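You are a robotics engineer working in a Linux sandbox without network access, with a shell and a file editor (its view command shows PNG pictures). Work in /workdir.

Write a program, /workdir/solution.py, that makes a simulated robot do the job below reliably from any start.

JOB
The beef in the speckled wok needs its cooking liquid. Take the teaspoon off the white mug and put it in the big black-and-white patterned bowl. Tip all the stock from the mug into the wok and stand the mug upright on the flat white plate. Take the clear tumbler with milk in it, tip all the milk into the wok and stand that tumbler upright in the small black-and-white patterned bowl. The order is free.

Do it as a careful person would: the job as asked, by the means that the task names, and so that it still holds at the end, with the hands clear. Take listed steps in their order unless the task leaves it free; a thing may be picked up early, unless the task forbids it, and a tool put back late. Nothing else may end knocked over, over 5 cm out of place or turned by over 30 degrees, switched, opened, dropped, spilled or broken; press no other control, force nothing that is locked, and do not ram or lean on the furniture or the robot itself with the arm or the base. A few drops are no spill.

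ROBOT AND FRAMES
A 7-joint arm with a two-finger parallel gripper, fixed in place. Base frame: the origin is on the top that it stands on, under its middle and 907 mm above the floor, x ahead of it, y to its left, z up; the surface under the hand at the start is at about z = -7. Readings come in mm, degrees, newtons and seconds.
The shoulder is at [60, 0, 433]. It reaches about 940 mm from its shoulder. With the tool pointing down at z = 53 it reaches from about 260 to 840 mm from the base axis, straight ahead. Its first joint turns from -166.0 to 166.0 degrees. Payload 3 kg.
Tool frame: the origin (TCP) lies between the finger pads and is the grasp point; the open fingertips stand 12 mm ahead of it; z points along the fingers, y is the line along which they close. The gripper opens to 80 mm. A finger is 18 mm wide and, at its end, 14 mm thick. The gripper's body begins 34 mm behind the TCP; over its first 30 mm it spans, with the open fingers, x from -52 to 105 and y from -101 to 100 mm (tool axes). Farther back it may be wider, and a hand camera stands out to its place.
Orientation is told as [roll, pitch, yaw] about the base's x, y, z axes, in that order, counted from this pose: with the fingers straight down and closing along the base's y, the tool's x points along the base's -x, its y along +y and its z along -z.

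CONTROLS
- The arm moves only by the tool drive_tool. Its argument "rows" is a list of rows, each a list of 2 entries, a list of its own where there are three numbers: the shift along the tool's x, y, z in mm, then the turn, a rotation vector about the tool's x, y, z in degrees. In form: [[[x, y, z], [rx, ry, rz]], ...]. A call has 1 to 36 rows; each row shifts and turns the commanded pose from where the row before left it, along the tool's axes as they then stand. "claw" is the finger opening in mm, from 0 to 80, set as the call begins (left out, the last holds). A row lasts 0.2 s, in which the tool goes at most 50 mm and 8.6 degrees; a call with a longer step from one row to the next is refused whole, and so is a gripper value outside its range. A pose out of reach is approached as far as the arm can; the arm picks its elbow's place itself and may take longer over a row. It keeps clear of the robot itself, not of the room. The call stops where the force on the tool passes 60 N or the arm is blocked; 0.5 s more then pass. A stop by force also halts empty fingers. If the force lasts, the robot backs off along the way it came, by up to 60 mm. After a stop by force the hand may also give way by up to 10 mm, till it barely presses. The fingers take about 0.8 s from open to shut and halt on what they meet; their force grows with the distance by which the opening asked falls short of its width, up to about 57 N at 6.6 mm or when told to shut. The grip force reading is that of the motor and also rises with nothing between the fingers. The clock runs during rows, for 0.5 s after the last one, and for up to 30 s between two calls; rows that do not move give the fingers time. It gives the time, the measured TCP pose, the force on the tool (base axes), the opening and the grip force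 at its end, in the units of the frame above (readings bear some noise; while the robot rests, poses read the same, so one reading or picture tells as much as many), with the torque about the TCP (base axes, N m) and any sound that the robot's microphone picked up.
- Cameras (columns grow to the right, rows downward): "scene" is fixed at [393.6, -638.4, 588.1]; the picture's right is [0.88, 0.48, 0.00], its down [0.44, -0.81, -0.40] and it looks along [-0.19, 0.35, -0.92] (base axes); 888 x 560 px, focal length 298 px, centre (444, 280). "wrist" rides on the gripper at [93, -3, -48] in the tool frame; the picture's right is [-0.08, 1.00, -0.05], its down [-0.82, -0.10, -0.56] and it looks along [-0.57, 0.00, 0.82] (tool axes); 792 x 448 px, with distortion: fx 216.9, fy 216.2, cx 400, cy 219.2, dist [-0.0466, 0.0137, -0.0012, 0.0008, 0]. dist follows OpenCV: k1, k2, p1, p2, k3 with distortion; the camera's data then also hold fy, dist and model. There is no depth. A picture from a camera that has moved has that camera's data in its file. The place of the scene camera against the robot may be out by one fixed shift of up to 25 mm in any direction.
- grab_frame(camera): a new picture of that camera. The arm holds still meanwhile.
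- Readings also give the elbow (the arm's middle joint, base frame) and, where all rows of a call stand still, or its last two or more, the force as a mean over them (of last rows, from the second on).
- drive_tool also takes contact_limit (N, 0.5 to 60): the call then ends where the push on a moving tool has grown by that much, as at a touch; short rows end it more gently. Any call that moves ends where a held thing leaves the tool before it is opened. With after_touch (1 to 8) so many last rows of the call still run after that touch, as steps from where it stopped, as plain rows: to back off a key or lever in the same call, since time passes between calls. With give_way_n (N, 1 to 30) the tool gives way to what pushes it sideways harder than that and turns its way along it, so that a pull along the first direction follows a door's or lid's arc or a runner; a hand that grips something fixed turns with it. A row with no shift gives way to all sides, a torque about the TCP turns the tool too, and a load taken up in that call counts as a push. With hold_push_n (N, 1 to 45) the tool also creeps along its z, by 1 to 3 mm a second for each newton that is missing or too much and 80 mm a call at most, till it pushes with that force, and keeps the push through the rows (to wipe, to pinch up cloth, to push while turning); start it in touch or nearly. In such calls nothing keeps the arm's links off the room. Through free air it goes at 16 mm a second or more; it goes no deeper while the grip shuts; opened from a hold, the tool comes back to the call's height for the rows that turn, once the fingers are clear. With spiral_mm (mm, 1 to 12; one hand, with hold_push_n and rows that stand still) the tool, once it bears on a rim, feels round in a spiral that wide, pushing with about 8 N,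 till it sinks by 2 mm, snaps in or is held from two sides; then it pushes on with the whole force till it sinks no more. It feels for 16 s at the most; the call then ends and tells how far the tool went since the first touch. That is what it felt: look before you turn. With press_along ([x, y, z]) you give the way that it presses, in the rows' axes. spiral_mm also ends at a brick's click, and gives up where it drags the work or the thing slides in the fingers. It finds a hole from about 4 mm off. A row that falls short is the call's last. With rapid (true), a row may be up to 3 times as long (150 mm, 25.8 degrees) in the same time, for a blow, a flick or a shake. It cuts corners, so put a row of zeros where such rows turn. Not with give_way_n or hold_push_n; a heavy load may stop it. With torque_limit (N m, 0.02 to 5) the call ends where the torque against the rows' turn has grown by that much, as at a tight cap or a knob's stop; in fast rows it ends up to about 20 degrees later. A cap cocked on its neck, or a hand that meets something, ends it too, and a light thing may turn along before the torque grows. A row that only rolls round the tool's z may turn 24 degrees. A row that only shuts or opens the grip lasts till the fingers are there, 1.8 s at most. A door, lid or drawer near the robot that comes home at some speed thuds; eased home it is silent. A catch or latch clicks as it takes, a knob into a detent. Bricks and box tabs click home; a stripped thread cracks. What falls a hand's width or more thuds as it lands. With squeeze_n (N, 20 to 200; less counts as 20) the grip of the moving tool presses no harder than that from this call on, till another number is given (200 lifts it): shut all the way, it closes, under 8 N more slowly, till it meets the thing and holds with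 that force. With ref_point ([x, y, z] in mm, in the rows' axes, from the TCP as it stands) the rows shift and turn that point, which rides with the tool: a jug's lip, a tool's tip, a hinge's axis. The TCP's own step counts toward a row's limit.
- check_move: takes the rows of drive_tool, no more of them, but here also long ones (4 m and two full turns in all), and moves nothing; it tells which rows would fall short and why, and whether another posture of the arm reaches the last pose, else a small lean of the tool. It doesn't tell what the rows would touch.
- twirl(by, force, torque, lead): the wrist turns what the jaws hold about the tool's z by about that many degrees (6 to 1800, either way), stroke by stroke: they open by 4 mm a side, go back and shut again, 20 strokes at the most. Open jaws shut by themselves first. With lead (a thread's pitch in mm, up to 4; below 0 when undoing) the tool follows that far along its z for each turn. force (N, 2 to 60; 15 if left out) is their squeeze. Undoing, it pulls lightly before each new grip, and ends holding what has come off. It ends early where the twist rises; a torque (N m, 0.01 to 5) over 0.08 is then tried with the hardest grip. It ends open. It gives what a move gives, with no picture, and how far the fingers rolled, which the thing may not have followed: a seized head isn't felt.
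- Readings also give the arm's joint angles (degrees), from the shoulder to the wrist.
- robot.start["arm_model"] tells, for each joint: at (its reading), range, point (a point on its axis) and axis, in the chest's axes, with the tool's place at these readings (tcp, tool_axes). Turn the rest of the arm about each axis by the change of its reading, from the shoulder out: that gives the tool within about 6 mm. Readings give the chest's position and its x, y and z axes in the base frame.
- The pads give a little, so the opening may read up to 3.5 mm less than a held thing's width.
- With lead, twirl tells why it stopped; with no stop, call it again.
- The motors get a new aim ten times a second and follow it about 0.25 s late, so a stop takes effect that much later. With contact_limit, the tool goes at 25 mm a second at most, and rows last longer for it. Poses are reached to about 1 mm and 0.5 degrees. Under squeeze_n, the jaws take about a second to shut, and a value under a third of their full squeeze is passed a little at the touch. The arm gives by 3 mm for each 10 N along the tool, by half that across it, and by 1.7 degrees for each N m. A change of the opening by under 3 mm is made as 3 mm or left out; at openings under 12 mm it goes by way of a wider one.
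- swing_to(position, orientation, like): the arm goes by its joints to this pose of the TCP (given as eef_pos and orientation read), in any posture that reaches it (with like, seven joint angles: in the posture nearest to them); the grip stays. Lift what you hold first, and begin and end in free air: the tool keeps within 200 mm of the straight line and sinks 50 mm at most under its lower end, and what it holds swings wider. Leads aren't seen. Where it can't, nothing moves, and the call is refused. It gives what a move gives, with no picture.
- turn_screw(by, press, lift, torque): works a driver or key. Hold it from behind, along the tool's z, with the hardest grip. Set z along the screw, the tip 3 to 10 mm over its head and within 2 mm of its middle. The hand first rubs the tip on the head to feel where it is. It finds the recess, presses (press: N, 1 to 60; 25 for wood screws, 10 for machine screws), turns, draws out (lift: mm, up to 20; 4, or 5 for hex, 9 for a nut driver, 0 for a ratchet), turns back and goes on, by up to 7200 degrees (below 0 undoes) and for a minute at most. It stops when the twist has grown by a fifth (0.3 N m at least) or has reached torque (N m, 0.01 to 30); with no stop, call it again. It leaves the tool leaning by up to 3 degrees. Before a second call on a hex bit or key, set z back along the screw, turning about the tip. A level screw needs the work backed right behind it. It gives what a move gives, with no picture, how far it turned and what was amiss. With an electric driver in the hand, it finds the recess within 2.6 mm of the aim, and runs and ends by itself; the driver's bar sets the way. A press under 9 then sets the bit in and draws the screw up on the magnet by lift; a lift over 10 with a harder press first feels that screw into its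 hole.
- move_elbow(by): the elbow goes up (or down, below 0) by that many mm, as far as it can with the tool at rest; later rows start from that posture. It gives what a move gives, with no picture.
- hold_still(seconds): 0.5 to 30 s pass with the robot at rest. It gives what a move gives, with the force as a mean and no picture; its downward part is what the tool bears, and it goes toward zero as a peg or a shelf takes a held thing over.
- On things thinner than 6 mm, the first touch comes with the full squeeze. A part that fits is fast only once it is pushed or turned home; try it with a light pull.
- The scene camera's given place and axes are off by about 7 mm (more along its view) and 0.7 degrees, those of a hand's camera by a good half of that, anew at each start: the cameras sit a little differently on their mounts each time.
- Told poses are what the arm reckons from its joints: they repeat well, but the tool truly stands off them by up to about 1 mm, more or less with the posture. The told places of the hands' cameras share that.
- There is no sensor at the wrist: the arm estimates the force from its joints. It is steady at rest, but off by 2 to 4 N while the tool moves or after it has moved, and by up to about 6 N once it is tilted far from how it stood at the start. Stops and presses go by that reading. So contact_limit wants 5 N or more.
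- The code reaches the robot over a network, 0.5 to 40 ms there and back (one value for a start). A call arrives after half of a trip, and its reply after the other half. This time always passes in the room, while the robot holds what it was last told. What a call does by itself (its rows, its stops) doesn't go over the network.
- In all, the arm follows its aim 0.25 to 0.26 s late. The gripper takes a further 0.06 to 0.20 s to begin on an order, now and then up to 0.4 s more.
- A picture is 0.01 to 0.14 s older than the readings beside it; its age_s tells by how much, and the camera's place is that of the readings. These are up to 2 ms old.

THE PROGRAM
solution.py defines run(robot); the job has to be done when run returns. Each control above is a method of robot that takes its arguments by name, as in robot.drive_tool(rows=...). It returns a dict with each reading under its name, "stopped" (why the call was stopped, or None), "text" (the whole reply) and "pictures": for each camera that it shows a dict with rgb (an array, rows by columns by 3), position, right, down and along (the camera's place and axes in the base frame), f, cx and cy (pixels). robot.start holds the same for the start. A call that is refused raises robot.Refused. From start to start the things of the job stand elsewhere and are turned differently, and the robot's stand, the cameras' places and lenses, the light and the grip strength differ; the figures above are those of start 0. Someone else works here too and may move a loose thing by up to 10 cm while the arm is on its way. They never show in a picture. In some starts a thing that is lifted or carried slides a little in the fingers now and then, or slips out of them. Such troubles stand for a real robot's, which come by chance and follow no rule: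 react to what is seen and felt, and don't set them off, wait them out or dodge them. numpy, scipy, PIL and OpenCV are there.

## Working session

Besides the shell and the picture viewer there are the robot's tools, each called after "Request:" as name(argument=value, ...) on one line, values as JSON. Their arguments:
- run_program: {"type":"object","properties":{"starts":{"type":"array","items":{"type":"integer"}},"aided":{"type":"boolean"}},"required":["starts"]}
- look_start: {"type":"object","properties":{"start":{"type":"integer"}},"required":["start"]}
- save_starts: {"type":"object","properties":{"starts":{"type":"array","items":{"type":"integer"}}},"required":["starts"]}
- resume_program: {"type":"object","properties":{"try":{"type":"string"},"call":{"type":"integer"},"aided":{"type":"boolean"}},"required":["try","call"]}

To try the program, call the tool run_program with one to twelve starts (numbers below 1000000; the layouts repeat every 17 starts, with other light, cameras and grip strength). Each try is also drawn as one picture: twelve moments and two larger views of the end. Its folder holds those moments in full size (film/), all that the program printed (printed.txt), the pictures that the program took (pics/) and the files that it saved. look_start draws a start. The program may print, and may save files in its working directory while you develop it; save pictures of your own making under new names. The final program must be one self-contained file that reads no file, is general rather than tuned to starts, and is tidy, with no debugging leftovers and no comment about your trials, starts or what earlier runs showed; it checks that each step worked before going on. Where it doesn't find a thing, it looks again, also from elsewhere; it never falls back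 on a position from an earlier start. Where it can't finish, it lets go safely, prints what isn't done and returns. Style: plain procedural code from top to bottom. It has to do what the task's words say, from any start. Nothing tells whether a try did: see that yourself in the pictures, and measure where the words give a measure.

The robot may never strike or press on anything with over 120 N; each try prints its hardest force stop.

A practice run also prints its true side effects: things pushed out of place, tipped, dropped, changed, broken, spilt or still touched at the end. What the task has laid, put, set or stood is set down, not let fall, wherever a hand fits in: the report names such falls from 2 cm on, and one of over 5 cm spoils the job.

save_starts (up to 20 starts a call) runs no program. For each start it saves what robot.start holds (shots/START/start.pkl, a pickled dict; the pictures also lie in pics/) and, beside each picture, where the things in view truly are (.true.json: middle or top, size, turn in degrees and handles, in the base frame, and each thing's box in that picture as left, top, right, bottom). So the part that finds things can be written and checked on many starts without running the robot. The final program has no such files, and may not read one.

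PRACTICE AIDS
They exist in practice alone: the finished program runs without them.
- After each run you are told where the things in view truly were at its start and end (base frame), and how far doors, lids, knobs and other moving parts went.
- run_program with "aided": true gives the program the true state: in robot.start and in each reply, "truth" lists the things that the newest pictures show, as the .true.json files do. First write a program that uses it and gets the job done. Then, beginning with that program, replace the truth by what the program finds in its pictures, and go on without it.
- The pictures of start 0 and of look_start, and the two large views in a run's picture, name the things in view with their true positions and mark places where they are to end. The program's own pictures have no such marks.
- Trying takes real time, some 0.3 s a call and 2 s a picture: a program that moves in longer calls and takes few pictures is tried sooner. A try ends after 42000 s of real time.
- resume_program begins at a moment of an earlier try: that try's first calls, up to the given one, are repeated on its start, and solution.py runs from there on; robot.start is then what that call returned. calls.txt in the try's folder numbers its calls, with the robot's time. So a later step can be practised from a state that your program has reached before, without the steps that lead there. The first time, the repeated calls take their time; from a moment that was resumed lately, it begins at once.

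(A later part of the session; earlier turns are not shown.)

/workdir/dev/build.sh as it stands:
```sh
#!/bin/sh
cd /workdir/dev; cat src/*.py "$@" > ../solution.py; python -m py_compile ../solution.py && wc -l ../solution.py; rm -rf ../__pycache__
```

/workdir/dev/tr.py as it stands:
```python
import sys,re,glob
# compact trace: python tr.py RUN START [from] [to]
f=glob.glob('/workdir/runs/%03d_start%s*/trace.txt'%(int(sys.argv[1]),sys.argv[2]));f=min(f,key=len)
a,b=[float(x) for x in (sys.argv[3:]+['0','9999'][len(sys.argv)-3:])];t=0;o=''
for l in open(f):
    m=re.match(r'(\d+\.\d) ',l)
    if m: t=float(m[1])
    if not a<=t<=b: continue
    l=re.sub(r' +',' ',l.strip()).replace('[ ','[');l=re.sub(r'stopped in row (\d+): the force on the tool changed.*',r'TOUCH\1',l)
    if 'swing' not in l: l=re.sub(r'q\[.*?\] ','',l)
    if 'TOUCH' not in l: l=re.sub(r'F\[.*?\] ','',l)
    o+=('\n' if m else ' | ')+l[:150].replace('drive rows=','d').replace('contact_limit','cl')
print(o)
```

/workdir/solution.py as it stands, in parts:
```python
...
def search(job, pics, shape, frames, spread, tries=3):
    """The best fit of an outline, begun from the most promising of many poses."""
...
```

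```bash
cd /workdir/dev; cat src/a_head.py; cat src/e_find.py
```

```text
"""Put the teaspoon in the big bowl, then empty the tumbler and the mug into the wok and set them down.

Everything is found with the wrist camera, which is first calibrated on the finger pads. Cups are
pinched at the rim. Each move is rehearsed on a model of the arm, to keep it off the cooker hood,
the wall and the things on the counter. Lengths are in mm and angles in degrees; a pose is a 4 x 4 matrix.
"""
from collections import namedtuple
from contextlib import suppress
from itertools import product
from types import SimpleNamespace

import cv2
import numpy as np
from scipy.sparse import csr_matrix
from scipy.sparse.csgraph import dijkstra
from scipy.spatial import cKDTree
from scipy.spatial.transform import Rotation

X, Y, UP = np.eye(3)
FINGERS_DOWN = np.diag([-1.0, 1.0, -1.0])
STILL = [[0, 0, 0], [0, 0, 0]]

# Usual outer radius of a vessel's rim, its height over the counter, the least match that counts as seeing it, and the
# edges that it shows: each as its distance from the outside, and 1 or -1 where it gets brighter or darker outwards.
Vessel = namedtuple("Vessel", "radius height least edges")
VESSELS = {
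    "wok": Vessel(144, 92, 0.3, [(0, 0), (3, 0)]),
    "big bowl": Vessel(105, 85, 0.5, [(0, 0)]),
    "plate": Vessel(100, 20, 0.5, [(0, 0)]),
    "small bowl": Vessel(63, 57, 0.5, [(0, 0)]),
    "tumbler": Vessel(39.5, 91, 0.42, [(0, 1), (3, -1)]),
    "mug": Vessel(39.5, 95, 0.28, [(0, 0), (3.6, 1)])}
# Where each cup is to stand, how far under that vessel's rim it will rest, how far short of its middle it may be set,
# and the radius of its foot.
Cup = namedtuple("Cup", "stand sunk shorts foot")
CUPS = {"tumbler": Cup("small bowl", 45, [0], 32.5), "mug": Cup("plate", 11, [0, 12, 24, 36], 36.5)}
# The teaspoon from the tip of its bowl to the end of its stem: place, half width, height of its edge.
SPOON = np.array([
    [-70, 1, 11], [-68, 5.5, 11], [-62, 10.5, 10.5], [-55, 13.5, 10], [-47, 14.5, 10], [-39, 13.5, 10], [-32, 11, 10],
    [-25, 5, 10.5], [-20, 2.7, 11.5], [-10, 2.3, 12.5], [10, 2.6, 7], [30, 2.9, 2], [45, 3.4, -0.5], [66, 4, -1],
    [70, 1, -1]])
HOB_HALF = (302, 185)
HOB_FROM_STAND = (317, -405, 0)  # roughly, in the hob's axes


class Trouble(Exception):
    """A step cannot go on."""


# ---------------------------------------------------------------- geometry

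def turn(axis, angle):
    return Rotation.from_rotvec(np.asarray(axis, float) * angle, degrees=True).as_matrix()


def heading(angle):
    angle = np.radians(angle)
    return np.stack([np.cos(angle), np.sin(angle), 0 * angle], -1)


def bearing(vector):
    return np.degrees(np.arctan2(vector[1], vector[0]))


def wrap(angle):
    return (angle + 180) % 360 - 180


def length(vectors):
    return np.linalg.norm(vectors, axis=-1)


def grid(*axes):
    return np.stack(np.meshgrid(*axes, indexing="ij"), -1).reshape(-1, len(axes)).astype(float)


def pose(position=(0, 0, 0), axes=np.eye(3)):
    result = np.eye(4)
    result[:3, :3], result[:3, 3] = axes, position
    return result


def placed(frame, points):
    return np.asarray(points, float) @ frame[:3, :3].T + frame[:3, 3]


def raised(frame, by):
    return pose(UP * by) @ frame


def tilt_of(frame):
    return np.degrees(np.arccos(np.clip(frame[2, 2], -1, 1)))


def leaning(direction, lean):
    """Tool axes whose fingers lean from straight down towards a direction, with the camera on top."""
    return turn(UP, direction) @ turn(Y, -lean) @ np.diag([1.0, -1.0, -1.0])


def tool_pose(reading):
    axes = Rotation.from_euler("xyz", reading["orientation"], degrees=True).as_matrix() @ FINGERS_DOWN
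    return pose(reading["eef_pos"], axes)


# ---------------------------------------------------------------- finding things

def outline(points, shade=0):
    """A chain of points as rows of: point, tangent, and 1 or -1 where its right side is brighter or darker."""
    tangents = np.gradient(points, axis=0)
    return np.c_[points, tangents / length(tangents)[:, None], np.full(len(points), shade)]


def rim_outline(name):
    kind = VESSELS[name]
    ring = heading(np.arange(0, 360, 7.5))
    return np.vstack([outline(ring * (kind.radius - inset), shade) for inset, shade in kind.edges])


def cup_outline(name, eye):
    """The rim of a cup and the outline of its body, for an eye at a place in the cup's axes."""
    kind = VESSELS[name]
    half = np.degrees(np.arccos(min(kind.radius / length(eye[:2]), 0.9)))
    arc = heading(bearing(eye) + np.linspace(-half, half, 24))
    foot = arc * CUPS[name].foot - UP * kind.height
    sides = [outline(np.linspace(foot[end], arc[end] * kind.radius, 14)) for end in (0, -1)]
    return np.vstack([rim_outline(name), outline(foot), *sides])


def handle_outline():
    arc = heading(np.linspace(-75, 75, 14))[:, [0, 2, 1]]
    return np.vstack([outline(arc * size + [40, side, -42]) for size in ([37, 0, 31], [28, 0, 22]) for side in (-3, 3)])


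def match(pics, shape, frames, blur):
    """For each of several poses of an outline, the share of it that lies on edges, within a blur in pixels."""
    if len(frames) > 15000:
        return np.hstack([match(pics, shape, half, blur) for half in np.array_split(frames, 2)])
    points = shape[:, :3] @ frames[:, :3, :3].transpose(0, 2, 1) + frames[:, None, :3, 3]
    ahead = points + shape[:, 3:6] @ frames[:, :3, :3].transpose(0, 2, 1)
    total, count = 0, 0.2 * len(shape)
    for pic in pics:
        closeness = max(0.7 * pic["f"] / length(points[0].mean(0) - pic["position"]), 1)
        nearness = np.exp(-0.5 * (np.arange(256) / 4 / blur / closeness) ** 2)
        pixels, seen = project(pic, points)
        tangent = project(pic, ahead)[0] - pixels
        right = np.rint(np.degrees(np.arctan2(tangent[..., 1], tangent[..., 0])) / 22.5).astype(int) + 4
        column, row = np.moveaxis(np.rint(pixels).astype(int), -1, 0) * seen
        brighter, across, darker = (nearness[pic["edges"][(right + by) % 16, row, column]] for by in (0, 4, 8))
        seen &= pic["clear"][row, column] > 0
        total += (seen * (np.maximum(brighter * (shape[:, 6] >= 0), darker * (shape[:, 6] <= 0)) - 0.7 * across)).sum(1)
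        count += (seen * (1 - 0.7 * pic["glare"][row, column])).sum(1)
    return total / count


def varied(frame, changes):
    """A pose changed by rows of: shift along and turn about its own x, y and z, and growth in percent."""
    frames = np.tile(np.eye(4), (len(changes), 1, 1))
    frames[:, :3, 3] = changes[:, :3]
    frames[:, :3, :3] = Rotation.from_rotvec(changes[:, 3:6], degrees=True).as_matrix()
    frames[:, :3, :3] *= 1 + changes[:, 6, None, None] / 100
    return frame @ frames


def fit(job, pics, shape, frame, spread):
    """Fit an outline near a pose, each change within about its spread: the pose, the scale and the match."""
    changes = job.random.normal(size=(700, 7))
    for blur in (3, 2.2, 1.6, 1.2, 1, 1, 1):
        scores = match(pics, shape, varied(frame, changes * spread), blur)
        best = changes[np.argsort(0.006 * (changes[:, np.nonzero(spread)[0]] ** 2).sum(1) - scores)[:24]]
        changes = best[job.random.integers(12, size=200)]
        changes += job.random.normal(size=(200, len(best))) @ (best - best.mean(0)) / 6
    fitted = varied(frame, best.mean(0)[None] * spread)
    scale = length(fitted[0, :3, 0])
    return pose(fitted[0, :3, 3], fitted[0, :3, :3] / scale), scale, match(pics, shape, fitted, 1.2)[0]


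def search(job, pics, shape, frames, spread, tries=3):
    """The best fit of an outline, begun from the most promising of many poses."""
    scores = match(pics, shape[::2], frames, 3.5)
    fits = []
    for _ in range(tries):
        frame = frames[scores.argmax()]
        fits.append(fit(job, pics, shape, frame, spread))
        scores[np.abs((frames - frame) * [40, 0, 0, 1]).max((1, 2)) < 14] = -1
    return max(fits, key=lambda found: found[2])


def spoon_outline():
    places = np.r_[-70, -69, -67, np.arange(-64, 67, 4.5), 68.5, 70]
    side = np.c_[places, np.interp(places, *SPOON[:, :2].T), np.interp(places, *SPOON[:, ::2].T)]
    return np.vstack([outline(side), outline(side * [1, -1, 1])])


def spread_around(centre, reach, step, turns=(0,)):
    """Level poses on a grid within reach of a point."""
    offsets = grid(*[np.arange(-(reach // step), reach // step + 1) * step] * 2, [0])
    frames = np.array([pose(centre, turn(UP, angle)) for angle in turns])
    shifts = np.zeros((len(offsets), 1, 4, 4))
    shifts[:, 0, :3, 3] = offsets
    return (frames + shifts[length(offsets) <= reach]).reshape(-1, 4, 4)


def dark_inside(pics, centres):
    """Which places show a white ring round a dark middle, as the mug does whether full or empty."""
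    ring, found = heading(np.arange(0, 360, 30)), False
    for pic in pics:
        (rim, seen), (middle, _) = (sample(pic, brightness(pic, 1), centres[:, None] + points)
                                    for points in (ring * 37, ring * 15 - UP * 65))
        white = seen & (rim > 1.5 * np.percentile(middle, 40, axis=1, keepdims=True) + 0.12)
        found |= white.sum(1) >= np.maximum(0.6 * seen.sum(1), 5)
    return found


def find_rim(job, name, pics, centre, reach, rise=0, margin=0):
    """Look for a vessel within reach of a point and clear of the others; if it shows, note where it is."""
    kind = VESSELS[name]
    frames = spread_around(centre, reach, 8)
    for other in job.rims.keys() - job.worked_on - {name, name in CUPS and CUPS[name].stand}:
        apart = length((frames[:, :3, 3] - job.rims[other].centre)[:, :2])
        frames = frames[apart >= min(0.7 * (job.rims[other].radius + kind.radius), apart.max())]
    if name == "mug" and reach:
        dark = dark_inside(pics, frames[:, :3, 3])
        frames = frames[dark >= dark.any()]
    frame, scale, score = search(job, pics, rim_outline(name), frames, [5, 5, rise, 0, 0, 0, 3], 1 + reach // 70)
    TRACE("rim", name, reach, frame[:3, 3], "%.3f %.2f" % (scale, score))
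    if score < kind.least + margin:
        return False
    job.rims[name] = SimpleNamespace(centre=frame[:3, 3], radius=scale * kind.radius)
    return True


def drift_of(job, name, pic):
    """Find a vessel again in a picture and tell how far it is from where it was."""
    before = job.rims[name].centre
    if not (find_rim(job, name, [pic], before, 0, margin=0.1) or find_rim(job, name, [pic], before, 140)):
        raise Trouble(f"the {name} is not to be seen")
    return length(job.rims[name].centre - before)
```

```bash
cd /workdir/dev; cmp ../solution.py final_v2.py && echo same; python - <<'E'
import glob,re,collections
# grip readings just after shutting, in the traced runs
out=collections.OrderedDict()
for f in sorted(glob.glob('/workdir/runs/*/trace.txt'))[-40:]:
    v=[re.search(r'op (\S+)',l)[1] for l in open(f) if 'claw=0' in l]
    print(f.split('/')[-2],v)
E
```

```text
same
024_start40 ['27.2/44.4', '4.8/45.2', '2.8/44.6', '4.5/45.1', '5.0/44.6', '6.0/44.9', '3.8/45.3', '5.5/44.8', '4.5/45.1']
024_start41 ['27.5/24.5', '5.1/24.1', '4.3/24.0', '5.1/24.0', '4.9/24.5', '6.5/23.5', '5.4/24.3', '6.5/24.0', '5.4/23.7']
024_start42 ['27.3/47.9', '4.3/47.9', '2.4/47.7', '4.6/48.0', '3.4/48.2', '6.1/47.7', '4.0/48.5', '5.7/48.4', '6.0/48.1', '5.5/47.8']
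024_start43 ['27.3/44.1', '5.1/44.4', '2.7/43.7', '4.7/44.1', '4.3/43.5', '5.9/44.0', '4.7/44.6', '5.9/43.9', '5.1/44.4', '5.5/43.6']
025_start44 ['27.7/20.9', '5.4/20.6', '6.5/21.3', '5.3/21.0', '4.9/20.7']
025_start45 ['27.3/43.0', '4.5/43.1']
025_start46 ['27.3/60.2', '4.9/59.5', '5.9/59.3', '0.0/45.7', '0.0/46.1']
025_start47 ['27.6/38.2', '8.3/38.4']
025_start48 ['27.5/32.0', '26.5/32.1', '5.0/31.7', '5.8/31.8']
025_start49 ['27.3/58.0', '5.1/58.4', '5.7/57.9', '7.3/57.9']
025_start50 ['27.1/59.1', '27.1/59.1', '5.3/58.9', '6.3/59.1', '6.3/58.6', '3.6/59.0']
025_start51 ['27.6/24.7', '26.8/24.7', '5.2/25.1', '6.2/24.7', '6.5/25.2', '8.1/25.0', '8.3/25.2']
026_start52 ['26.9/51.9', '26.9/51.7', '4.8/51.6', '5.3/51.9', '4.1/51.5']
026_start53 ['27.5/32.9', '5.4/32.7', '6.1/33.2', '7.4/33.2']
026_start55 ['27.2/62.1', '1.7/62.2']
026_start57 ['27.1/52.5', '0.0/39.8', '4.3/52.6', '5.9/52.5', '1.7/52.8']
026_start58 ['27.3/29.1', '26.7/28.8', '5.2/29.3', '6.4/28.8']
027_start54 ['27.2/39.5', '5.1/38.9', '5.4/39.1']
027_start56 ['27.4/27.3', '5.9/27.0']
027_start59 []
027_start60 ['27.7/22.6', '5.3/22.7', '6.4/23.5']
027_start62 ['27.4/40.6', '4.8/40.3', '5.9/40.4', '4.4/39.9']
027_start63 ['27.3/30.2', '2.6/30.1']
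033_start1022 ['27.3/45.8', '5.5/46.4', '6.0/46.3']
033_start1064 ['27.4/26.4', '5.3/26.8', '6.4/27.6']
033_start1069 ['27.1/39.2', '5.0/39.0', '5.5/38.7']
033_start1088 ['27.4/37.5', '4.9/37.4', '5.8/36.7']
033_start59 ['27.4/35.4', '4.4/35.1', '6.0/34.6']
034_start1016 ['27.1/58.7', '4.8/59.4', '6.0/58.6']
034_start1019 ['27.0/66.0', '5.2/66.7', '5.2/66.0']
034_start1051 ['27.6/27.7', '5.0/27.9', '5.9/27.8']
034_start1053 ['27.6/23.3', '5.5/23.1', '5.8/22.9']
034_start1068 ['27.3/32.8', '5.1/32.7', '6.1/32.8']
034_start1087 ['27.2/41.6', '5.4/42.0', '5.4/42.0']
040_start101 ['27.3/64.2', '5.1/64.2', '5.4/64.0']
040_start1060 ['26.8/63.3', '4.2/63.2', '5.6/63.2']
040_start107 ['27.1/67.8', '5.0/68.0', '5.5/67.8']
040_start1093 ['27.2/50.1', '5.4/50.2', '5.8/49.3']
040_start73 ['27.2/63.0', '5.0/63.6', '5.9/63.1']
040_start79 ['27.1/60.8', '4.3/61.0', '6.1/60.3']
```

```bash
cd /workdir/dev; ./build.sh wrap.py
```

```text
1235 ../solution.py
```

Request:
run_program(starts=[116,112,118], aided=true)

```text
start 116: the program ran to its end; ended at 163 s after 116 calls; force stops 0; side effects: none; picture: runs/042_start116/film.png
truly, at the start (base frame, mm): teaspoon middle [646.0, -455.0, 94.0], turned -168.0 degrees; serving bowl middle [944.0, -101.0, 36.0], turned 155.0 degrees; mug middle [628.0, -459.0, 41.0], turned -168.0 degrees; speckled wok middle [366.0, -447.0, 51.0], turned 122.0 degrees; side plate middle [815.0, -318.0, 3.0], turned 166.0 degrees; tumbler middle [615.0, -310.0, 39.0], turned 179.0 degrees; cereal bowl middle [550.0, -50.0, 22.0], turned -82.0 degrees
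truly, at the end (base frame, mm): teaspoon middle [927.0, -94.0, 21.0], turned 156.0 degrees; serving bowl middle [944.0, -101.0, 36.0], turned 155.0 degrees; mug middle [797.0, -322.0, 47.0], turned -166.0 degrees; speckled wok middle [366.0, -447.0, 51.0], turned 122.0 degrees; side plate middle [815.0, -318.0, 3.0], turned 166.0 degrees; tumbler middle [550.0, -50.0, 52.0], turned 153.0 degrees; cereal bowl middle [550.0, -50.0, 22.0], turned -82.0 degrees; left zone key middle [347.0, -303.0, -2.0], slid to -0.0 (shut 0.0, open 2.0); top hob unit pan drawer middle [401.0, -167.0, -129.0], slid to 0.0 (shut 0.0, open 475.0); minus key middle [253.0, -292.0, -2.0], slid to -0.0 (shut 0.0, open 2.0)
truly, parts that move: top hob unit pan drawer slides from 0 (shut) to 475 (open) mm: 0 at the start, 0 to 0 on the way, 0 at the end; left zone key slides from 0 (shut) to 2 (open) mm: -0 at the start, -0 to -0 on the way, -0 at the end; minus key slides from 0 (shut) to 2 (open) mm: -0 at the start, -0 to -0 on the way, -0 at the end; top left unit drawer slides from 0 (shut) to 475 (open) mm: 0 at the start, 0 to 0 on the way, 0 at the end; second left unit drawer slides from 0 (shut) to 475 (open) mm: 0 at the start, 0 to 0 on the way, 0 at the end; plus key slides from 0 (shut) to 2 (open) mm: -0 at the start, -0 to -0 on the way, -0 at the end

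start 112: the program ran to its end; ended at 156 s after 92 calls; force stops 0; side effects: none; picture: runs/042_start112/film.png
truly, at the start (base frame, mm): teaspoon middle [767.0, 213.0, 94.0], turned -148.0 degrees; serving bowl middle [676.0, 638.0, 35.0], turned -149.0 degrees; mug middle [752.0, 203.0, 40.0], turned -148.0 degrees; speckled wok middle [590.0, 5.0, 51.0], turned 176.0 degrees; side plate middle [764.0, 428.0, 3.0], turned -135.0 degrees; tumbler middle [633.0, 308.0, 39.0], turned -148.0 degrees; cereal bowl middle [510.0, 525.0, 22.0], turned -72.0 degrees; minus key middle [395.0, 26.0, -2.0], slid to -0.0 (shut 0.0, open 2.0); plus key middle [358.0, -6.0, -2.0], slid to -0.0 (shut 0.0, open 2.0); left zone key middle [467.0, 89.0, -2.0], slid to -0.0 (shut 0.0, open 2.0); beef chunk middle [587.0, -20.0, 19.0], turned -136.0 degrees; garlic slice middle [602.0, -7.0, 25.0], turned -73.0 degrees; beef chunk middle [596.0, -39.0, 20.0], turned -101.0 degrees; shallot slice middle [615.0, -34.0, 25.0], turned -75.0 degrees; beef chunk middle [603.0, 24.0, 16.0], turned -122.0 degrees; beef chunk middle [614.0, 50.0, 16.0], turned -126.0 degrees
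truly, at the end (base frame, mm): teaspoon middle [665.0, 623.0, 20.0], turned -129.0 degrees; serving bowl middle [676.0, 638.0, 35.0], turned -149.0 degrees; mug middle [754.0, 413.0, 46.0], turned -127.0 degrees; speckled wok middle [590.0, 5.0, 51.0], turned 176.0 degrees; side plate middle [764.0, 428.0, 3.0], turned -135.0 degrees; tumbler middle [510.0, 525.0, 51.0], turned -158.0 degrees; cereal bowl middle [510.0, 525.0, 22.0], turned -72.0 degrees; left zone key middle [467.0, 89.0, -2.0], slid to -0.0 (shut 0.0, open 2.0); top hob unit pan drawer middle [402.0, 220.0, -129.0], slid to 0.0 (shut 0.0, open 475.0); minus key middle [395.0, 26.0, -2.0], slid to -0.0 (shut 0.0, open 2.0)
truly, parts that move: minus key slides from 0 (shut) to 2 (open) mm: -0 at the start, -0 to -0 on the way, -0 at the end; plus key slides from 0 (shut) to 2 (open) mm: -0 at the start, -0 to -0 on the way, -0 at the end; left zone key slides from 0 (shut) to 2 (open) mm: -0 at the start, -0 to -0 on the way, -0 at the end; right zone key slides from 0 (shut) to 2 (open) mm: -0 at the start, -0 to -0 on the way, -0 at the end; top hob unit pan drawer slides from 0 (shut) to 475 (open) mm: 0 at the start, 0 to 0 on the way, 0 at the end; top left unit drawer slides from 0 (shut) to 475 (open) mm: 0 at the start, 0 to 0 on the way, 0 at the end

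start 118: the program ran to its end; ended at 167 s after 111 calls; force stops 0; side effects: none; picture: runs/042_start118/film.png
truly, at the start (base frame, mm): teaspoon middle [312.0, -777.0, 98.0], turned 133.0 degrees; serving bowl middle [713.0, -593.0, 40.0], turned 136.0 degrees; mug middle [300.0, -763.0, 45.0], turned 133.0 degrees; speckled wok middle [72.0, -573.0, 55.0], turned 74.0 degrees; side plate middle [502.0, -722.0, 7.0], turned 156.0 degrees; tumbler middle [401.0, -600.0, 43.0], turned 144.0 degrees; cereal bowl middle [448.0, -348.0, 26.0], turned -34.0 degrees; beef chunk middle [-37.0, -614.0, 30.0], turned -133.0 degrees; beef chunk middle [-20.0, -609.0, 20.0], turned 94.0 degrees; garlic slice middle [-28.0, -631.0, 29.0], turned 66.0 degrees; shallot slice middle [29.0, -589.0, 30.0], turned -177.0 degrees; beef chunk middle [27.0, -570.0, 24.0], turned 157.0 degrees; beef chunk middle [-3.0, -599.0, 22.0], turned -155.0 degrees; garlic slice middle [18.0, -609.0, 30.0], turned 60.0 degrees; garlic slice middle [0.0, -629.0, 30.0], turned -164.0 degrees; beef chunk middle [48.0, -565.0, 24.0], turned 122.0 degrees
truly, at the end (base frame, mm): teaspoon middle [697.0, -584.0, 25.0], turned 157.0 degrees; serving bowl middle [713.0, -593.0, 40.0], turned 136.0 degrees; mug middle [488.0, -713.0, 51.0], turned 148.0 degrees; speckled wok middle [72.0, -573.0, 55.0], turned 74.0 degrees; side plate middle [502.0, -722.0, 7.0], turned 156.0 degrees; tumbler middle [448.0, -348.0, 56.0], turned 116.0 degrees; cereal bowl middle [448.0, -348.0, 26.0], turned -34.0 degrees; left zone key middle [141.0, -462.0, 2.0], slid to -0.0 (shut 0.0, open 2.0); top hob unit pan drawer middle [261.0, -379.0, -125.0], slid to 0.0 (shut 0.0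, open 475.0); minus key middle [69.0, -400.0, 2.0], slid to -0.0 (shut 0.0, open 2.0)
truly, parts that move: left zone key slides from 0 (shut) to 2 (open) mm: -0 at the start, -0 to -0 on the way, -0 at the end; top hob unit pan drawer slides from 0 (shut) to 475 (open) mm: 0 at the start, 0 to 0 on the way, 0 at the end; minus key slides from 0 (shut) to 2 (open) mm: -0 at the start, -0 to -0 on the way, -0 at the end; top left unit drawer slides from 0 (shut) to 475 (open) mm: 0 at the start, 0 to 0 on the way, 0 at the end; second left unit drawer slides from 0 (shut) to 475 (open) mm: 0 at the start, 0 to 0 on the way, 0 at the end; plus key slides from 0 (shut) to 2 (open) mm: -0 at the start, -0 to -0 on the way, -0 at the end; right zone key slides from 0 (shut) to 2 (open) mm: -0 at the start, -0 to -0 on the way, -0 at the end
```

```bash
cd /workdir; cat runs/042_start11{6,2,8}/printed.txt; cat > solution.py <<'E'
def run(robot):
    s = robot.start
    print(s["stopped"], s["eef_pos"], s["orientation"], s["wrist_force"], s["opening"], s["gripper_force"], s["joint angles"])
    print([l for l in s["text"].splitlines() if "sound" in l or "heard" in l])
    o = robot.grab_frame(camera="wrist")
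    for t in o.get("truth", []):
        if t["name"] in ("mug", "teaspoon", "side plate"):
            print(t["name"], t["centre"], t["tilt"], t.get("size"))
E
grep -n . runs/041_start112/calls.txt | sed -n '50,85p' | cut -d: -f2 | tr '\n' ';'; echo; sed -n '15,45p' runs/041_start118/calls.txt | tr '\n' ';'
```

```text
50 89.8 s drive_tool;51 93.2 s drive_tool;52 93.2 s grab_frame;53 95.4 s drive_tool;54 95.5 s grab_frame;55 96.7 s drive_tool;56 99.0 s drive_tool;57 100.2 s drive_tool;58 101.9 s drive_tool;59 101.9 s grab_frame;60 105.9 s drive_tool;61 105.9 s grab_frame;62 107.6 s drive_tool;63 110.5 s drive_tool;64 110.5 s grab_frame;65 112.4 s drive_tool;66 113.8 s drive_tool;67 113.8 s grab_frame;68 115.6 s drive_tool;69 117.5 s drive_tool;70 117.5 s grab_frame;71 119.2 s move_elbow;72 122.4 s drive_tool;73 122.4 s grab_frame;74 127.8 s drive_tool;75 130.4 s hold_still;76 130.4 s grab_frame;77 133.0 s drive_tool;78 140.8 s drive_tool;79 145.2 s drive_tool;80 147.8 s drive_tool;81 149.0 s drive_tool;82 150.7 s drive_tool;83 153.5 s drive_tool;84 153.5 s grab_frame;85 155.2 s drive_tool;
15 24.0 s grab_frame;16 28.1 s drive_tool;17 28.1 s grab_frame;18 30.9 s swing_to;19 33.1 s swing_to;20 33.1 s grab_frame;21 33.2 s grab_frame;22 33.2 s grab_frame;23 35.9 s drive_tool;24 35.9 s grab_frame;25 37.4 s drive_tool;26 38.7 s drive_tool;27 39.9 s drive_tool;28 44.0 s drive_tool;29 44.0 s grab_frame;30 46.0 s drive_tool;31 47.7 s drive_tool;32 49.0 s drive_tool;33 50.6 s drive_tool;34 50.6 s grab_frame;35 54.7 s swing_to;36 56.6 s swing_to;37 56.6 s grab_frame;38 58.1 s drive_tool;39 60.3 s drive_tool;40 60.3 s grab_frame;41 60.4 s grab_frame;42 60.4 s grab_frame;43 62.0 s drive_tool;44 64.0 s drive_tool;45 64.1 s grab_frame;
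```

Request:
resume_program(try="041_start116", call=86, aided=true)

```text
start 116: the program ran to its end; ended at 117 s after 1 calls; force stops 0; side effects: spilled 23 ml or g; mug was dropped, not set down; something was spilt; picture: runs/043_start116/film.png
truly, at the start (base frame, mm): teaspoon middle [646.0, -455.0, 94.0], turned -168.0 degrees; serving bowl middle [944.0, -101.0, 36.0], turned 155.0 degrees; mug middle [628.0, -459.0, 41.0], turned -168.0 degrees; speckled wok middle [366.0, -447.0, 51.0], turned 122.0 degrees; side plate middle [815.0, -318.0, 3.0], turned 166.0 degrees; tumbler middle [615.0, -310.0, 39.0], turned 179.0 degrees; cereal bowl middle [550.0, -50.0, 22.0], turned -82.0 degrees
truly, at the end (base frame, mm): teaspoon middle [927.0, -94.0, 21.0], turned 154.0 degrees; serving bowl middle [944.0, -101.0, 36.0], turned 155.0 degrees; mug middle [711.0, -460.0, 43.0], turned -149.0 degrees; speckled wok middle [366.0, -447.0, 51.0], turned 122.0 degrees; side plate middle [815.0, -318.0, 3.0], turned 166.0 degrees; tumbler middle [549.0, -50.0, 52.0], turned -175.0 degrees; cereal bowl middle [550.0, -50.0, 22.0], turned -82.0 degrees; lid middle [788.0, -496.0, 172.0], turned -174.0 degrees; sweet soy bottle middle [788.0, -496.0, 85.0], turned -174.0 degrees; sunflower oil bottle middle [691.0, -597.0, 130.0], turned 148.0 degrees; beef chunk middle [510.0, -508.0, 28.0], turned 74.0 degrees; beef chunk middle [497.0, -484.0, 20.0], turned -150.0 degrees; shallot slice middle [478.0, -500.0, 26.0], turned -165.0 degrees; lid middle [898.0, -494.0, 47.0], turned -176.0 degrees; beef chunk middle [491.0, -517.0, 17.0], turned 155.0 degrees; shallot slice middle [471.0, -486.0, 26.0], turned -128.0 degrees
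truly, parts that move: top hob unit pan drawer slides from 0 (shut) to 475 (open) mm: 0 at the start, 0 to 0 on the way, 0 at the end; left zone key slides from 0 (shut) to 2 (open) mm: -0 at the start, -0 to -0 on the way, -0 at the end; minus key slides from 0 (shut) to 2 (open) mm: -0 at the start, -0 to -0 on the way, -0 at the end; top left unit drawer slides from 0 (shut) to 475 (open) mm: 0 at the start, 0 to 0 on the way, 0 at the end; second left unit drawer slides from 0 (shut) to 475 (open) mm: 0 at the start, 0 to 0 on the way, 0 at the end
stopped in row 5: the held thing left the tool; the commanded pose is now the measured one [676.9, -436.5, 195.2] [2.0, 25.2, 123.3] [1.7, 1.8, -1.2] 0.0 24.9 [-6.0, 52.8, -31.7, 92.5, 26.6, 20.5, -168.3]
[]
teaspoon [927.0, -94.0, 21.0] 13 [140.0, 29.0, 14.0]
mug [712.0, -459.0, 46.0] 5 [116.0, 78.0, 95.0]
side plate [815.0, -318.0, 3.0] 0 [200.0, 197.0, 20.0]
```

Request:
resume_program(try="041_start116", call=99, aided=true)

```text
start 116: the program ran to its end; ended at 133 s after 1 calls; force stops 0; side effects: spilled 23 ml or g; mug is still touched; mug was dropped, not set down; something was spilt; picture: runs/044_start116/film.png
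truly, at the start (base frame, mm): teaspoon middle [646.0, -455.0, 94.0], turned -168.0 degrees; serving bowl middle [944.0, -101.0, 36.0], turned 155.0 degrees; mug middle [628.0, -459.0, 41.0], turned -168.0 degrees; speckled wok middle [366.0, -447.0, 51.0], turned 122.0 degrees; side plate middle [815.0, -318.0, 3.0], turned 166.0 degrees; tumbler middle [615.0, -310.0, 39.0], turned 179.0 degrees; cereal bowl middle [550.0, -50.0, 22.0], turned -82.0 degrees
truly, at the end (base frame, mm): teaspoon middle [927.0, -94.0, 21.0], turned 154.0 degrees; serving bowl middle [944.0, -101.0, 36.0], turned 155.0 degrees; mug middle [709.0, -459.0, 41.0], turned -145.0 degrees; speckled wok middle [366.0, -447.0, 51.0], turned 122.0 degrees; side plate middle [815.0, -318.0, 3.0], turned 166.0 degrees; tumbler middle [549.0, -50.0, 52.0], turned -175.0 degrees; cereal bowl middle [550.0, -50.0, 22.0], turned -82.0 degrees; sweet soy bottle middle [788.0, -496.0, 85.0], turned -174.0 degrees; lid middle [788.0, -496.0, 172.0], turned -174.0 degrees; sunflower oil bottle middle [691.0, -597.0, 130.0], turned 148.0 degrees; beef chunk middle [469.0, -468.0, 18.0], turned 167.0 degrees; garlic slice middle [466.0, -510.0, 26.0], turned 112.0 degrees; beef chunk middle [454.0, -489.0, 21.0], turned 147.0 degrees; beef chunk middle [470.0, -529.0, 17.0], turned 99.0 degrees; beef chunk middle [475.0, -556.0, 32.0], turned 28.0 degrees; beef chunk middle [441.0, -446.0, 17.0], turned 173.0 degrees
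truly, parts that move: left zone key slides from 0 (shut) to 2 (open) mm: -0 at the start, -0 to -0 on the way, -0 at the end; top hob unit pan drawer slides from 0 (shut) to 475 (open) mm: 0 at the start, 0 to 0 on the way, 0 at the end; minus key slides from 0 (shut) to 2 (open) mm: -0 at the start, -0 to -0 on the way, -0 at the end
stopped in row 2: the force on the tool changed by as much as was asked; the commanded pose now lies on the row's line, as far along as the tool got [667.8, -426.0, 98.1] [-2.6, 25.2, 106.0] [0.3, 3.0, 2.5] 32.2 0.1 [-5.0, 64.6, -31.5, 88.6, 31.8, 16.0, -151.8]
[]
teaspoon [927.0, -94.0, 21.0] 13 [140.0, 29.0, 14.0]
mug [709.0, -459.0, 41.0] 0 [116.0, 78.0, 95.0]
side plate [815.0, -318.0, 3.0] 0 [200.0, 197.0, 20.0]
```

```bash
cd /workdir; sed -n '1,17p' runs/041_start118/calls.txt | tr '\n' ';'; echo; sed -n '1,22p' runs/042_start118/calls.txt | tr '\n' ';'; echo; cd dev; python tr.py 42 118 0 22; echo; python tr.py 42 112 115 142;  python tr.py 42 116 108 122
```

```text
1 2.3 s swing_to;2 7.2 s drive_tool;3 8.0 s drive_tool;4 13.0 s swing_to;5 15.5 s swing_to;6 17.3 s swing_to;7 20.4 s swing_to;8 20.4 s grab_frame;9 20.4 s grab_frame;10 20.5 s grab_frame;11 20.6 s grab_frame;12 22.2 s drive_tool;13 22.3 s grab_frame;14 24.0 s drive_tool;15 24.0 s grab_frame;16 28.1 s drive_tool;17 28.1 s grab_frame;
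1 2.3 s swing_to;2 11.1 s drive_tool;3 13.9 s drive_tool;4 15.5 s swing_to;5 18.6 s swing_to;6 18.6 s grab_frame;7 18.7 s grab_frame;8 18.8 s grab_frame;9 18.8 s grab_frame;10 20.6 s drive_tool;11 20.7 s grab_frame;12 22.4 s drive_tool;13 22.4 s grab_frame;14 26.7 s drive_tool;15 26.8 s grab_frame;16 29.8 s swing_to;17 32.2 s swing_to;18 32.2 s grab_frame;19 32.3 s grab_frame;20 32.4 s grab_frame;21 32.4 s grab_frame;22 35.9 s drive_tool;
 | TRUE teaspoon [312 -777 98 133 1] | TRUE serving bowl [713 -593 40 136 0] | TRUE mug [300 -763 45 133 0] | TRUE speckled wok [72 -573 55 74 0] | TRUE side plate [502 -722 7 156 0] | TRUE tumbler [401 -600 43 144 0] | TRUE cereal bowl [448 -348 26 -34 0]
2.3 swing [-54.1 -491.6 256.3] q[-3 -58 -99 126 -50 65 -76] op 80.0/0.0 | best 0 of 1 ease 25 cost 0 [27.9 39.5 -62.5 139.8 23.5 8.2 -131.5] | REFUSED swing_to it found no way there; nothing moved
11.1 d24 [455.1 -87.3 316.4] op 80.0/0.0 | REFUSED swing_to it found no way there; nothing moved
13.9 d11 [388.1 234.3 315.4] op 80.0/0.0
15.5 swing [289.1 260.1 233.6] q[110 -33 -86 167 -49 22 -76] op 80.0/0.0
18.6 swing [438. -387.9 233.6] q[26 38 -62 140 17 8 -126] op 80.0/0.1 | pic 0 | pic 0 | pic 0 | pic 0 | glare [0.15, 0.15, 0.2, 0.14]
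20.6 d5 [522.2 -565.4 240.4] op 80.0/0.0 | pic 1 | glare [0.1]


115.2 d5 [770. 249.2 193. ] op 6.2/55.2 | TRUE mug [754 202 162 -145 1] | best 0 of 7 ease 13 cost 0 None
117.1 d7 [709.3 95.7 193.8] op 6.2/54.6 | TRUE mug [665 74 162 169 1] | pic 21 | glare [0.0] | in hand 0.57 [0.1 -0.4 0.5] [0.7 0.1] | rim wok 0 [678.2 -3.3 85.7] 1.007 0.52
118.8 move_ by=-106.20000000000005 [709.9 96.5 193.7] op 6.2/54.9 [214.0, 288.0, 451.0] | best 0 of 7 ease 17 cost 0 None
122.0 d13 [729.7 39. 226.3] op 6.2/55.2 | TRUE mug [718 76 183 121 54] | pic 22 | glare [0.0] | in hand 0.65 [0.1 0. -0.3] [-0.4 0.1] | best 0 of 7 ease 3 cost 0 None
127.4 d23 [690.8 20. 216. ] op 6.2/55.3 | TRUE mug [661 67 196 169 110]
129.9 hold_ seconds=2 [690.7 20. 216.4] op 6.1/54.7 | pic 23 | glare [0.0] | in hand 0.64 [-0. 0.4 0.1] [-0.4 -0.2] | best 0 of 7 ease 3 cost 0 None
132.5 d8 [683.8 -8.5 240.8] op 6.1/54.5 | TRUE mug [656 43 240 166 135]
135.0 hold_ seconds=2 [683.8 -8.3 240.7] op 6.2/55.2 | pic 24 | glare [0.0] | in hand 0.64 [0.1 -0.2 -0. ] [-0.1 0. ] | best 0 of 7 ease -2 cost 0 None
140.3 d22 [708.5 95. 193.3] op 6.1/55.0 | TRUE mug [664 73 161 169 1]
141.5 move_ by=74.40000000000003 [708.2 95.4 193. ] op 6.1/54.6 [242.9, 241.1, 556.0]

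110.0 d12 [638.9 -402.7 140.8] op 24.9/0.1 | pic 18 | glare [0.09] | rim mug 0 [647.3 -454.4 88.4] 0.998 0.57
112.3 d4 claw=32 [668.2 -428.4 112.5] op 31.9/0.0
114.4 d2 cl=8 [668.7 -426.1 71. ] op 31.9/0.1 | pic 19 | glare [0.1] | rim mug 0 [648. -454.9 88.4] 0.975 0.48
116.0 d2 claw=0 [668.6 -426.4 71.3] op 5.5/31.9 | TRUE mug [630 -460 41 -165 0]
117.5 d4 [668.7 -427. 96.4] op 5.5/31.9 | TRUE mug [631 -461 65 -165 1] | pic 20 | pic 20 | pic 20 | glare [0.15, 0.15, 0.09] | in hand 0.53 [1.9 -0.1 -0.6] [0. -0.1]
119.7 d5 [669.3 -426.6 193.5] op 5.5/31.9 | TRUE mug [631 -460 163 -165 1] | best 0 of 7 ease -3 cost 0 None
```

Request:
resume_program(try="041_start112", call=77, aided=true)

```text
start 112: the program ran to its end; ended at 133 s after 1 calls; force stops 0; side effects: mug tipped; mug is still touched; picture: runs/045_start112/film.png
truly, at the start (base frame, mm): teaspoon middle [767.0, 213.0, 94.0], turned -148.0 degrees; serving bowl middle [676.0, 638.0, 35.0], turned -149.0 degrees; mug middle [752.0, 203.0, 40.0], turned -148.0 degrees; speckled wok middle [590.0, 5.0, 51.0], turned 176.0 degrees; side plate middle [764.0, 428.0, 3.0], turned -135.0 degrees; tumbler middle [633.0, 308.0, 39.0], turned -148.0 degrees; cereal bowl middle [510.0, 525.0, 22.0], turned -72.0 degrees; minus key middle [395.0, 26.0, -2.0], slid to -0.0 (shut 0.0, open 2.0); plus key middle [358.0, -6.0, -2.0], slid to -0.0 (shut 0.0, open 2.0); left zone key middle [467.0, 89.0, -2.0], slid to -0.0 (shut 0.0, open 2.0); beef chunk middle [587.0, -20.0, 19.0], turned -136.0 degrees; garlic slice middle [602.0, -7.0, 25.0], turned -73.0 degrees; beef chunk middle [596.0, -39.0, 20.0], turned -101.0 degrees; shallot slice middle [615.0, -34.0, 25.0], turned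 -75.0 degrees; beef chunk middle [603.0, 24.0, 16.0], turned -122.0 degrees; beef chunk middle [614.0, 50.0, 16.0], turned -126.0 degrees
truly, at the end (base frame, mm): teaspoon middle [660.0, 629.0, 20.0], turned -149.0 degrees; serving bowl middle [676.0, 638.0, 35.0], turned -149.0 degrees; mug middle [658.0, 47.0, 239.0], turned 165.0 degrees; speckled wok middle [590.0, 5.0, 51.0], turned 176.0 degrees; side plate middle [764.0, 428.0, 3.0], turned -135.0 degrees; tumbler middle [510.0, 524.0, 51.0], turned -97.0 degrees; cereal bowl middle [510.0, 524.0, 22.0], turned -72.0 degrees; beef chunk middle [668.0, -27.0, 31.0], turned -12.0 degrees; beef chunk middle [741.0, 28.0, 32.0], turned 81.0 degrees; beef chunk middle [713.0, 0.0, 17.0], turned -159.0 degrees; beef chunk middle [724.0, 85.0, 27.0], turned 132.0 degrees; lid middle [928.0, 155.0, 260.0], turned -116.0 degrees; sunflower oil bottle middle [928.0, 155.0, 129.0], turned -116.0 degrees; left zone key middle [467.0, 89.0, -2.0], slid to -0.0 (shut 0.0, open 2.0); lid middle [900.0, 279.0, 171.0], turned -165.0 degrees; minus key middle [395.0, 26.0, -2.0], slid to -0.0 (shut 0.0, open 2.0)
truly, parts that move: minus key slides from 0 (shut) to 2 (open) mm: -0 at the start, -0 to -0 on the way, -0 at the end; plus key slides from 0 (shut) to 2 (open) mm: -0 at the start, -0 to -0 on the way, -0 at the end; left zone key slides from 0 (shut) to 2 (open) mm: -0 at the start, -0 to -0 on the way, -0 at the end; right zone key slides from 0 (shut) to 2 (open) mm: -0 at the start, -0 to -0 on the way, -0 at the end; top hob unit pan drawer slides from 0 (shut) to 475 (open) mm: 0 at the start, 0 to 0 on the way, 0 at the end; top left unit drawer slides from 0 (shut) to 475 (open) mm: 0 at the start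, 0 to 0 on the way, 0 at the end
stopped in row 8: the arm was blocked (forearm on something outside); the commanded pose is now the measured one [686.9, -6.6, 239.0] [-128.3, -38.4, 176.4] [-5.1, 2.6, -5.5] 6.1 55.1 [15.5, 66.7, -36.9, 106.7, 147.1, 136.7, -185.4]
[]
teaspoon [660.0, 629.0, 20.0] 13 [140.0, 29.0, 14.0]
mug [658.0, 47.0, 239.0] 134 [116.0, 78.0, 95.0]
side plate [764.0, 428.0, 3.0] 0 [200.0, 197.0, 20.0]
```

Request:
resume_program(try="041_start118", call=2, aided=true)

```text
start 118: the program ran to its end; ended at 4 s after 1 calls; force stops 0; side effects: none; picture: runs/046_start118/film.png
truly, at the start (base frame, mm): teaspoon middle [312.0, -777.0, 98.0], turned 133.0 degrees; serving bowl middle [713.0, -593.0, 40.0], turned 136.0 degrees; mug middle [300.0, -763.0, 45.0], turned 133.0 degrees; speckled wok middle [72.0, -573.0, 55.0], turned 74.0 degrees; side plate middle [502.0, -722.0, 7.0], turned 156.0 degrees; tumbler middle [401.0, -600.0, 43.0], turned 144.0 degrees; cereal bowl middle [448.0, -348.0, 26.0], turned -34.0 degrees; beef chunk middle [-37.0, -614.0, 30.0], turned -133.0 degrees; beef chunk middle [-20.0, -609.0, 20.0], turned 94.0 degrees; garlic slice middle [-28.0, -631.0, 29.0], turned 66.0 degrees; shallot slice middle [29.0, -589.0, 30.0], turned -177.0 degrees; beef chunk middle [27.0, -570.0, 24.0], turned 157.0 degrees; beef chunk middle [-3.0, -599.0, 22.0], turned -155.0 degrees; garlic slice middle [18.0, -609.0, 30.0], turned 60.0 degrees; garlic slice middle [0.0, -629.0, 30.0], turned -164.0 degrees; beef chunk middle [48.0, -565.0, 24.0], turned 122.0 degrees
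truly, at the end (base frame, mm): teaspoon middle [312.0, -777.0, 98.0], turned 133.0 degrees; serving bowl middle [713.0, -593.0, 40.0], turned 136.0 degrees; mug middle [300.0, -763.0, 45.0], turned 133.0 degrees; speckled wok middle [72.0, -573.0, 55.0], turned 74.0 degrees; side plate middle [502.0, -722.0, 7.0], turned 156.0 degrees; tumbler middle [401.0, -600.0, 43.0], turned 144.0 degrees; cereal bowl middle [448.0, -348.0, 26.0], turned -34.0 degrees; beef chunk middle [8.0, -566.0, 24.0], turned 59.0 degrees; shallot slice middle [31.0, -556.0, 27.0], turned 177.0 degrees; beef chunk middle [-37.0, -614.0, 30.0], turned -133.0 degrees; beef chunk middle [27.0, -570.0, 24.0], turned 157.0 degrees; shallot slice middle [29.0, -589.0, 30.0], turned -177.0 degrees; beef chunk middle [12.0, -587.0, 19.0], turned -165.0 degrees; beef chunk middle [-3.0, -599.0, 22.0], turned -155.0 degrees; beef chunk middle [48.0, -565.0, 24.0], turned 122.0 degrees; garlic slice middle [18.0, -609.0, 30.0], turned 60.0 degrees
stopped in row 1: the arm was blocked (upper arm on something outside); the commanded pose is now the measured one [-53.2, -491.2, 255.2] [4.7, -15.9, 2.3] [0.0, -1.0, 0.7] 80.0 0.0 [2.5, -39.3, -107.9, 128.0, -30.0, 53.2, -88.3]
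[]
teaspoon [312.0, -777.0, 98.0] 1 [140.0, 29.0, 14.0]
mug [300.0, -763.0, 45.0] 0 [116.0, 78.0, 95.0]
side plate [502.0, -722.0, 7.0] 0 [200.0, 197.0, 20.0]
```

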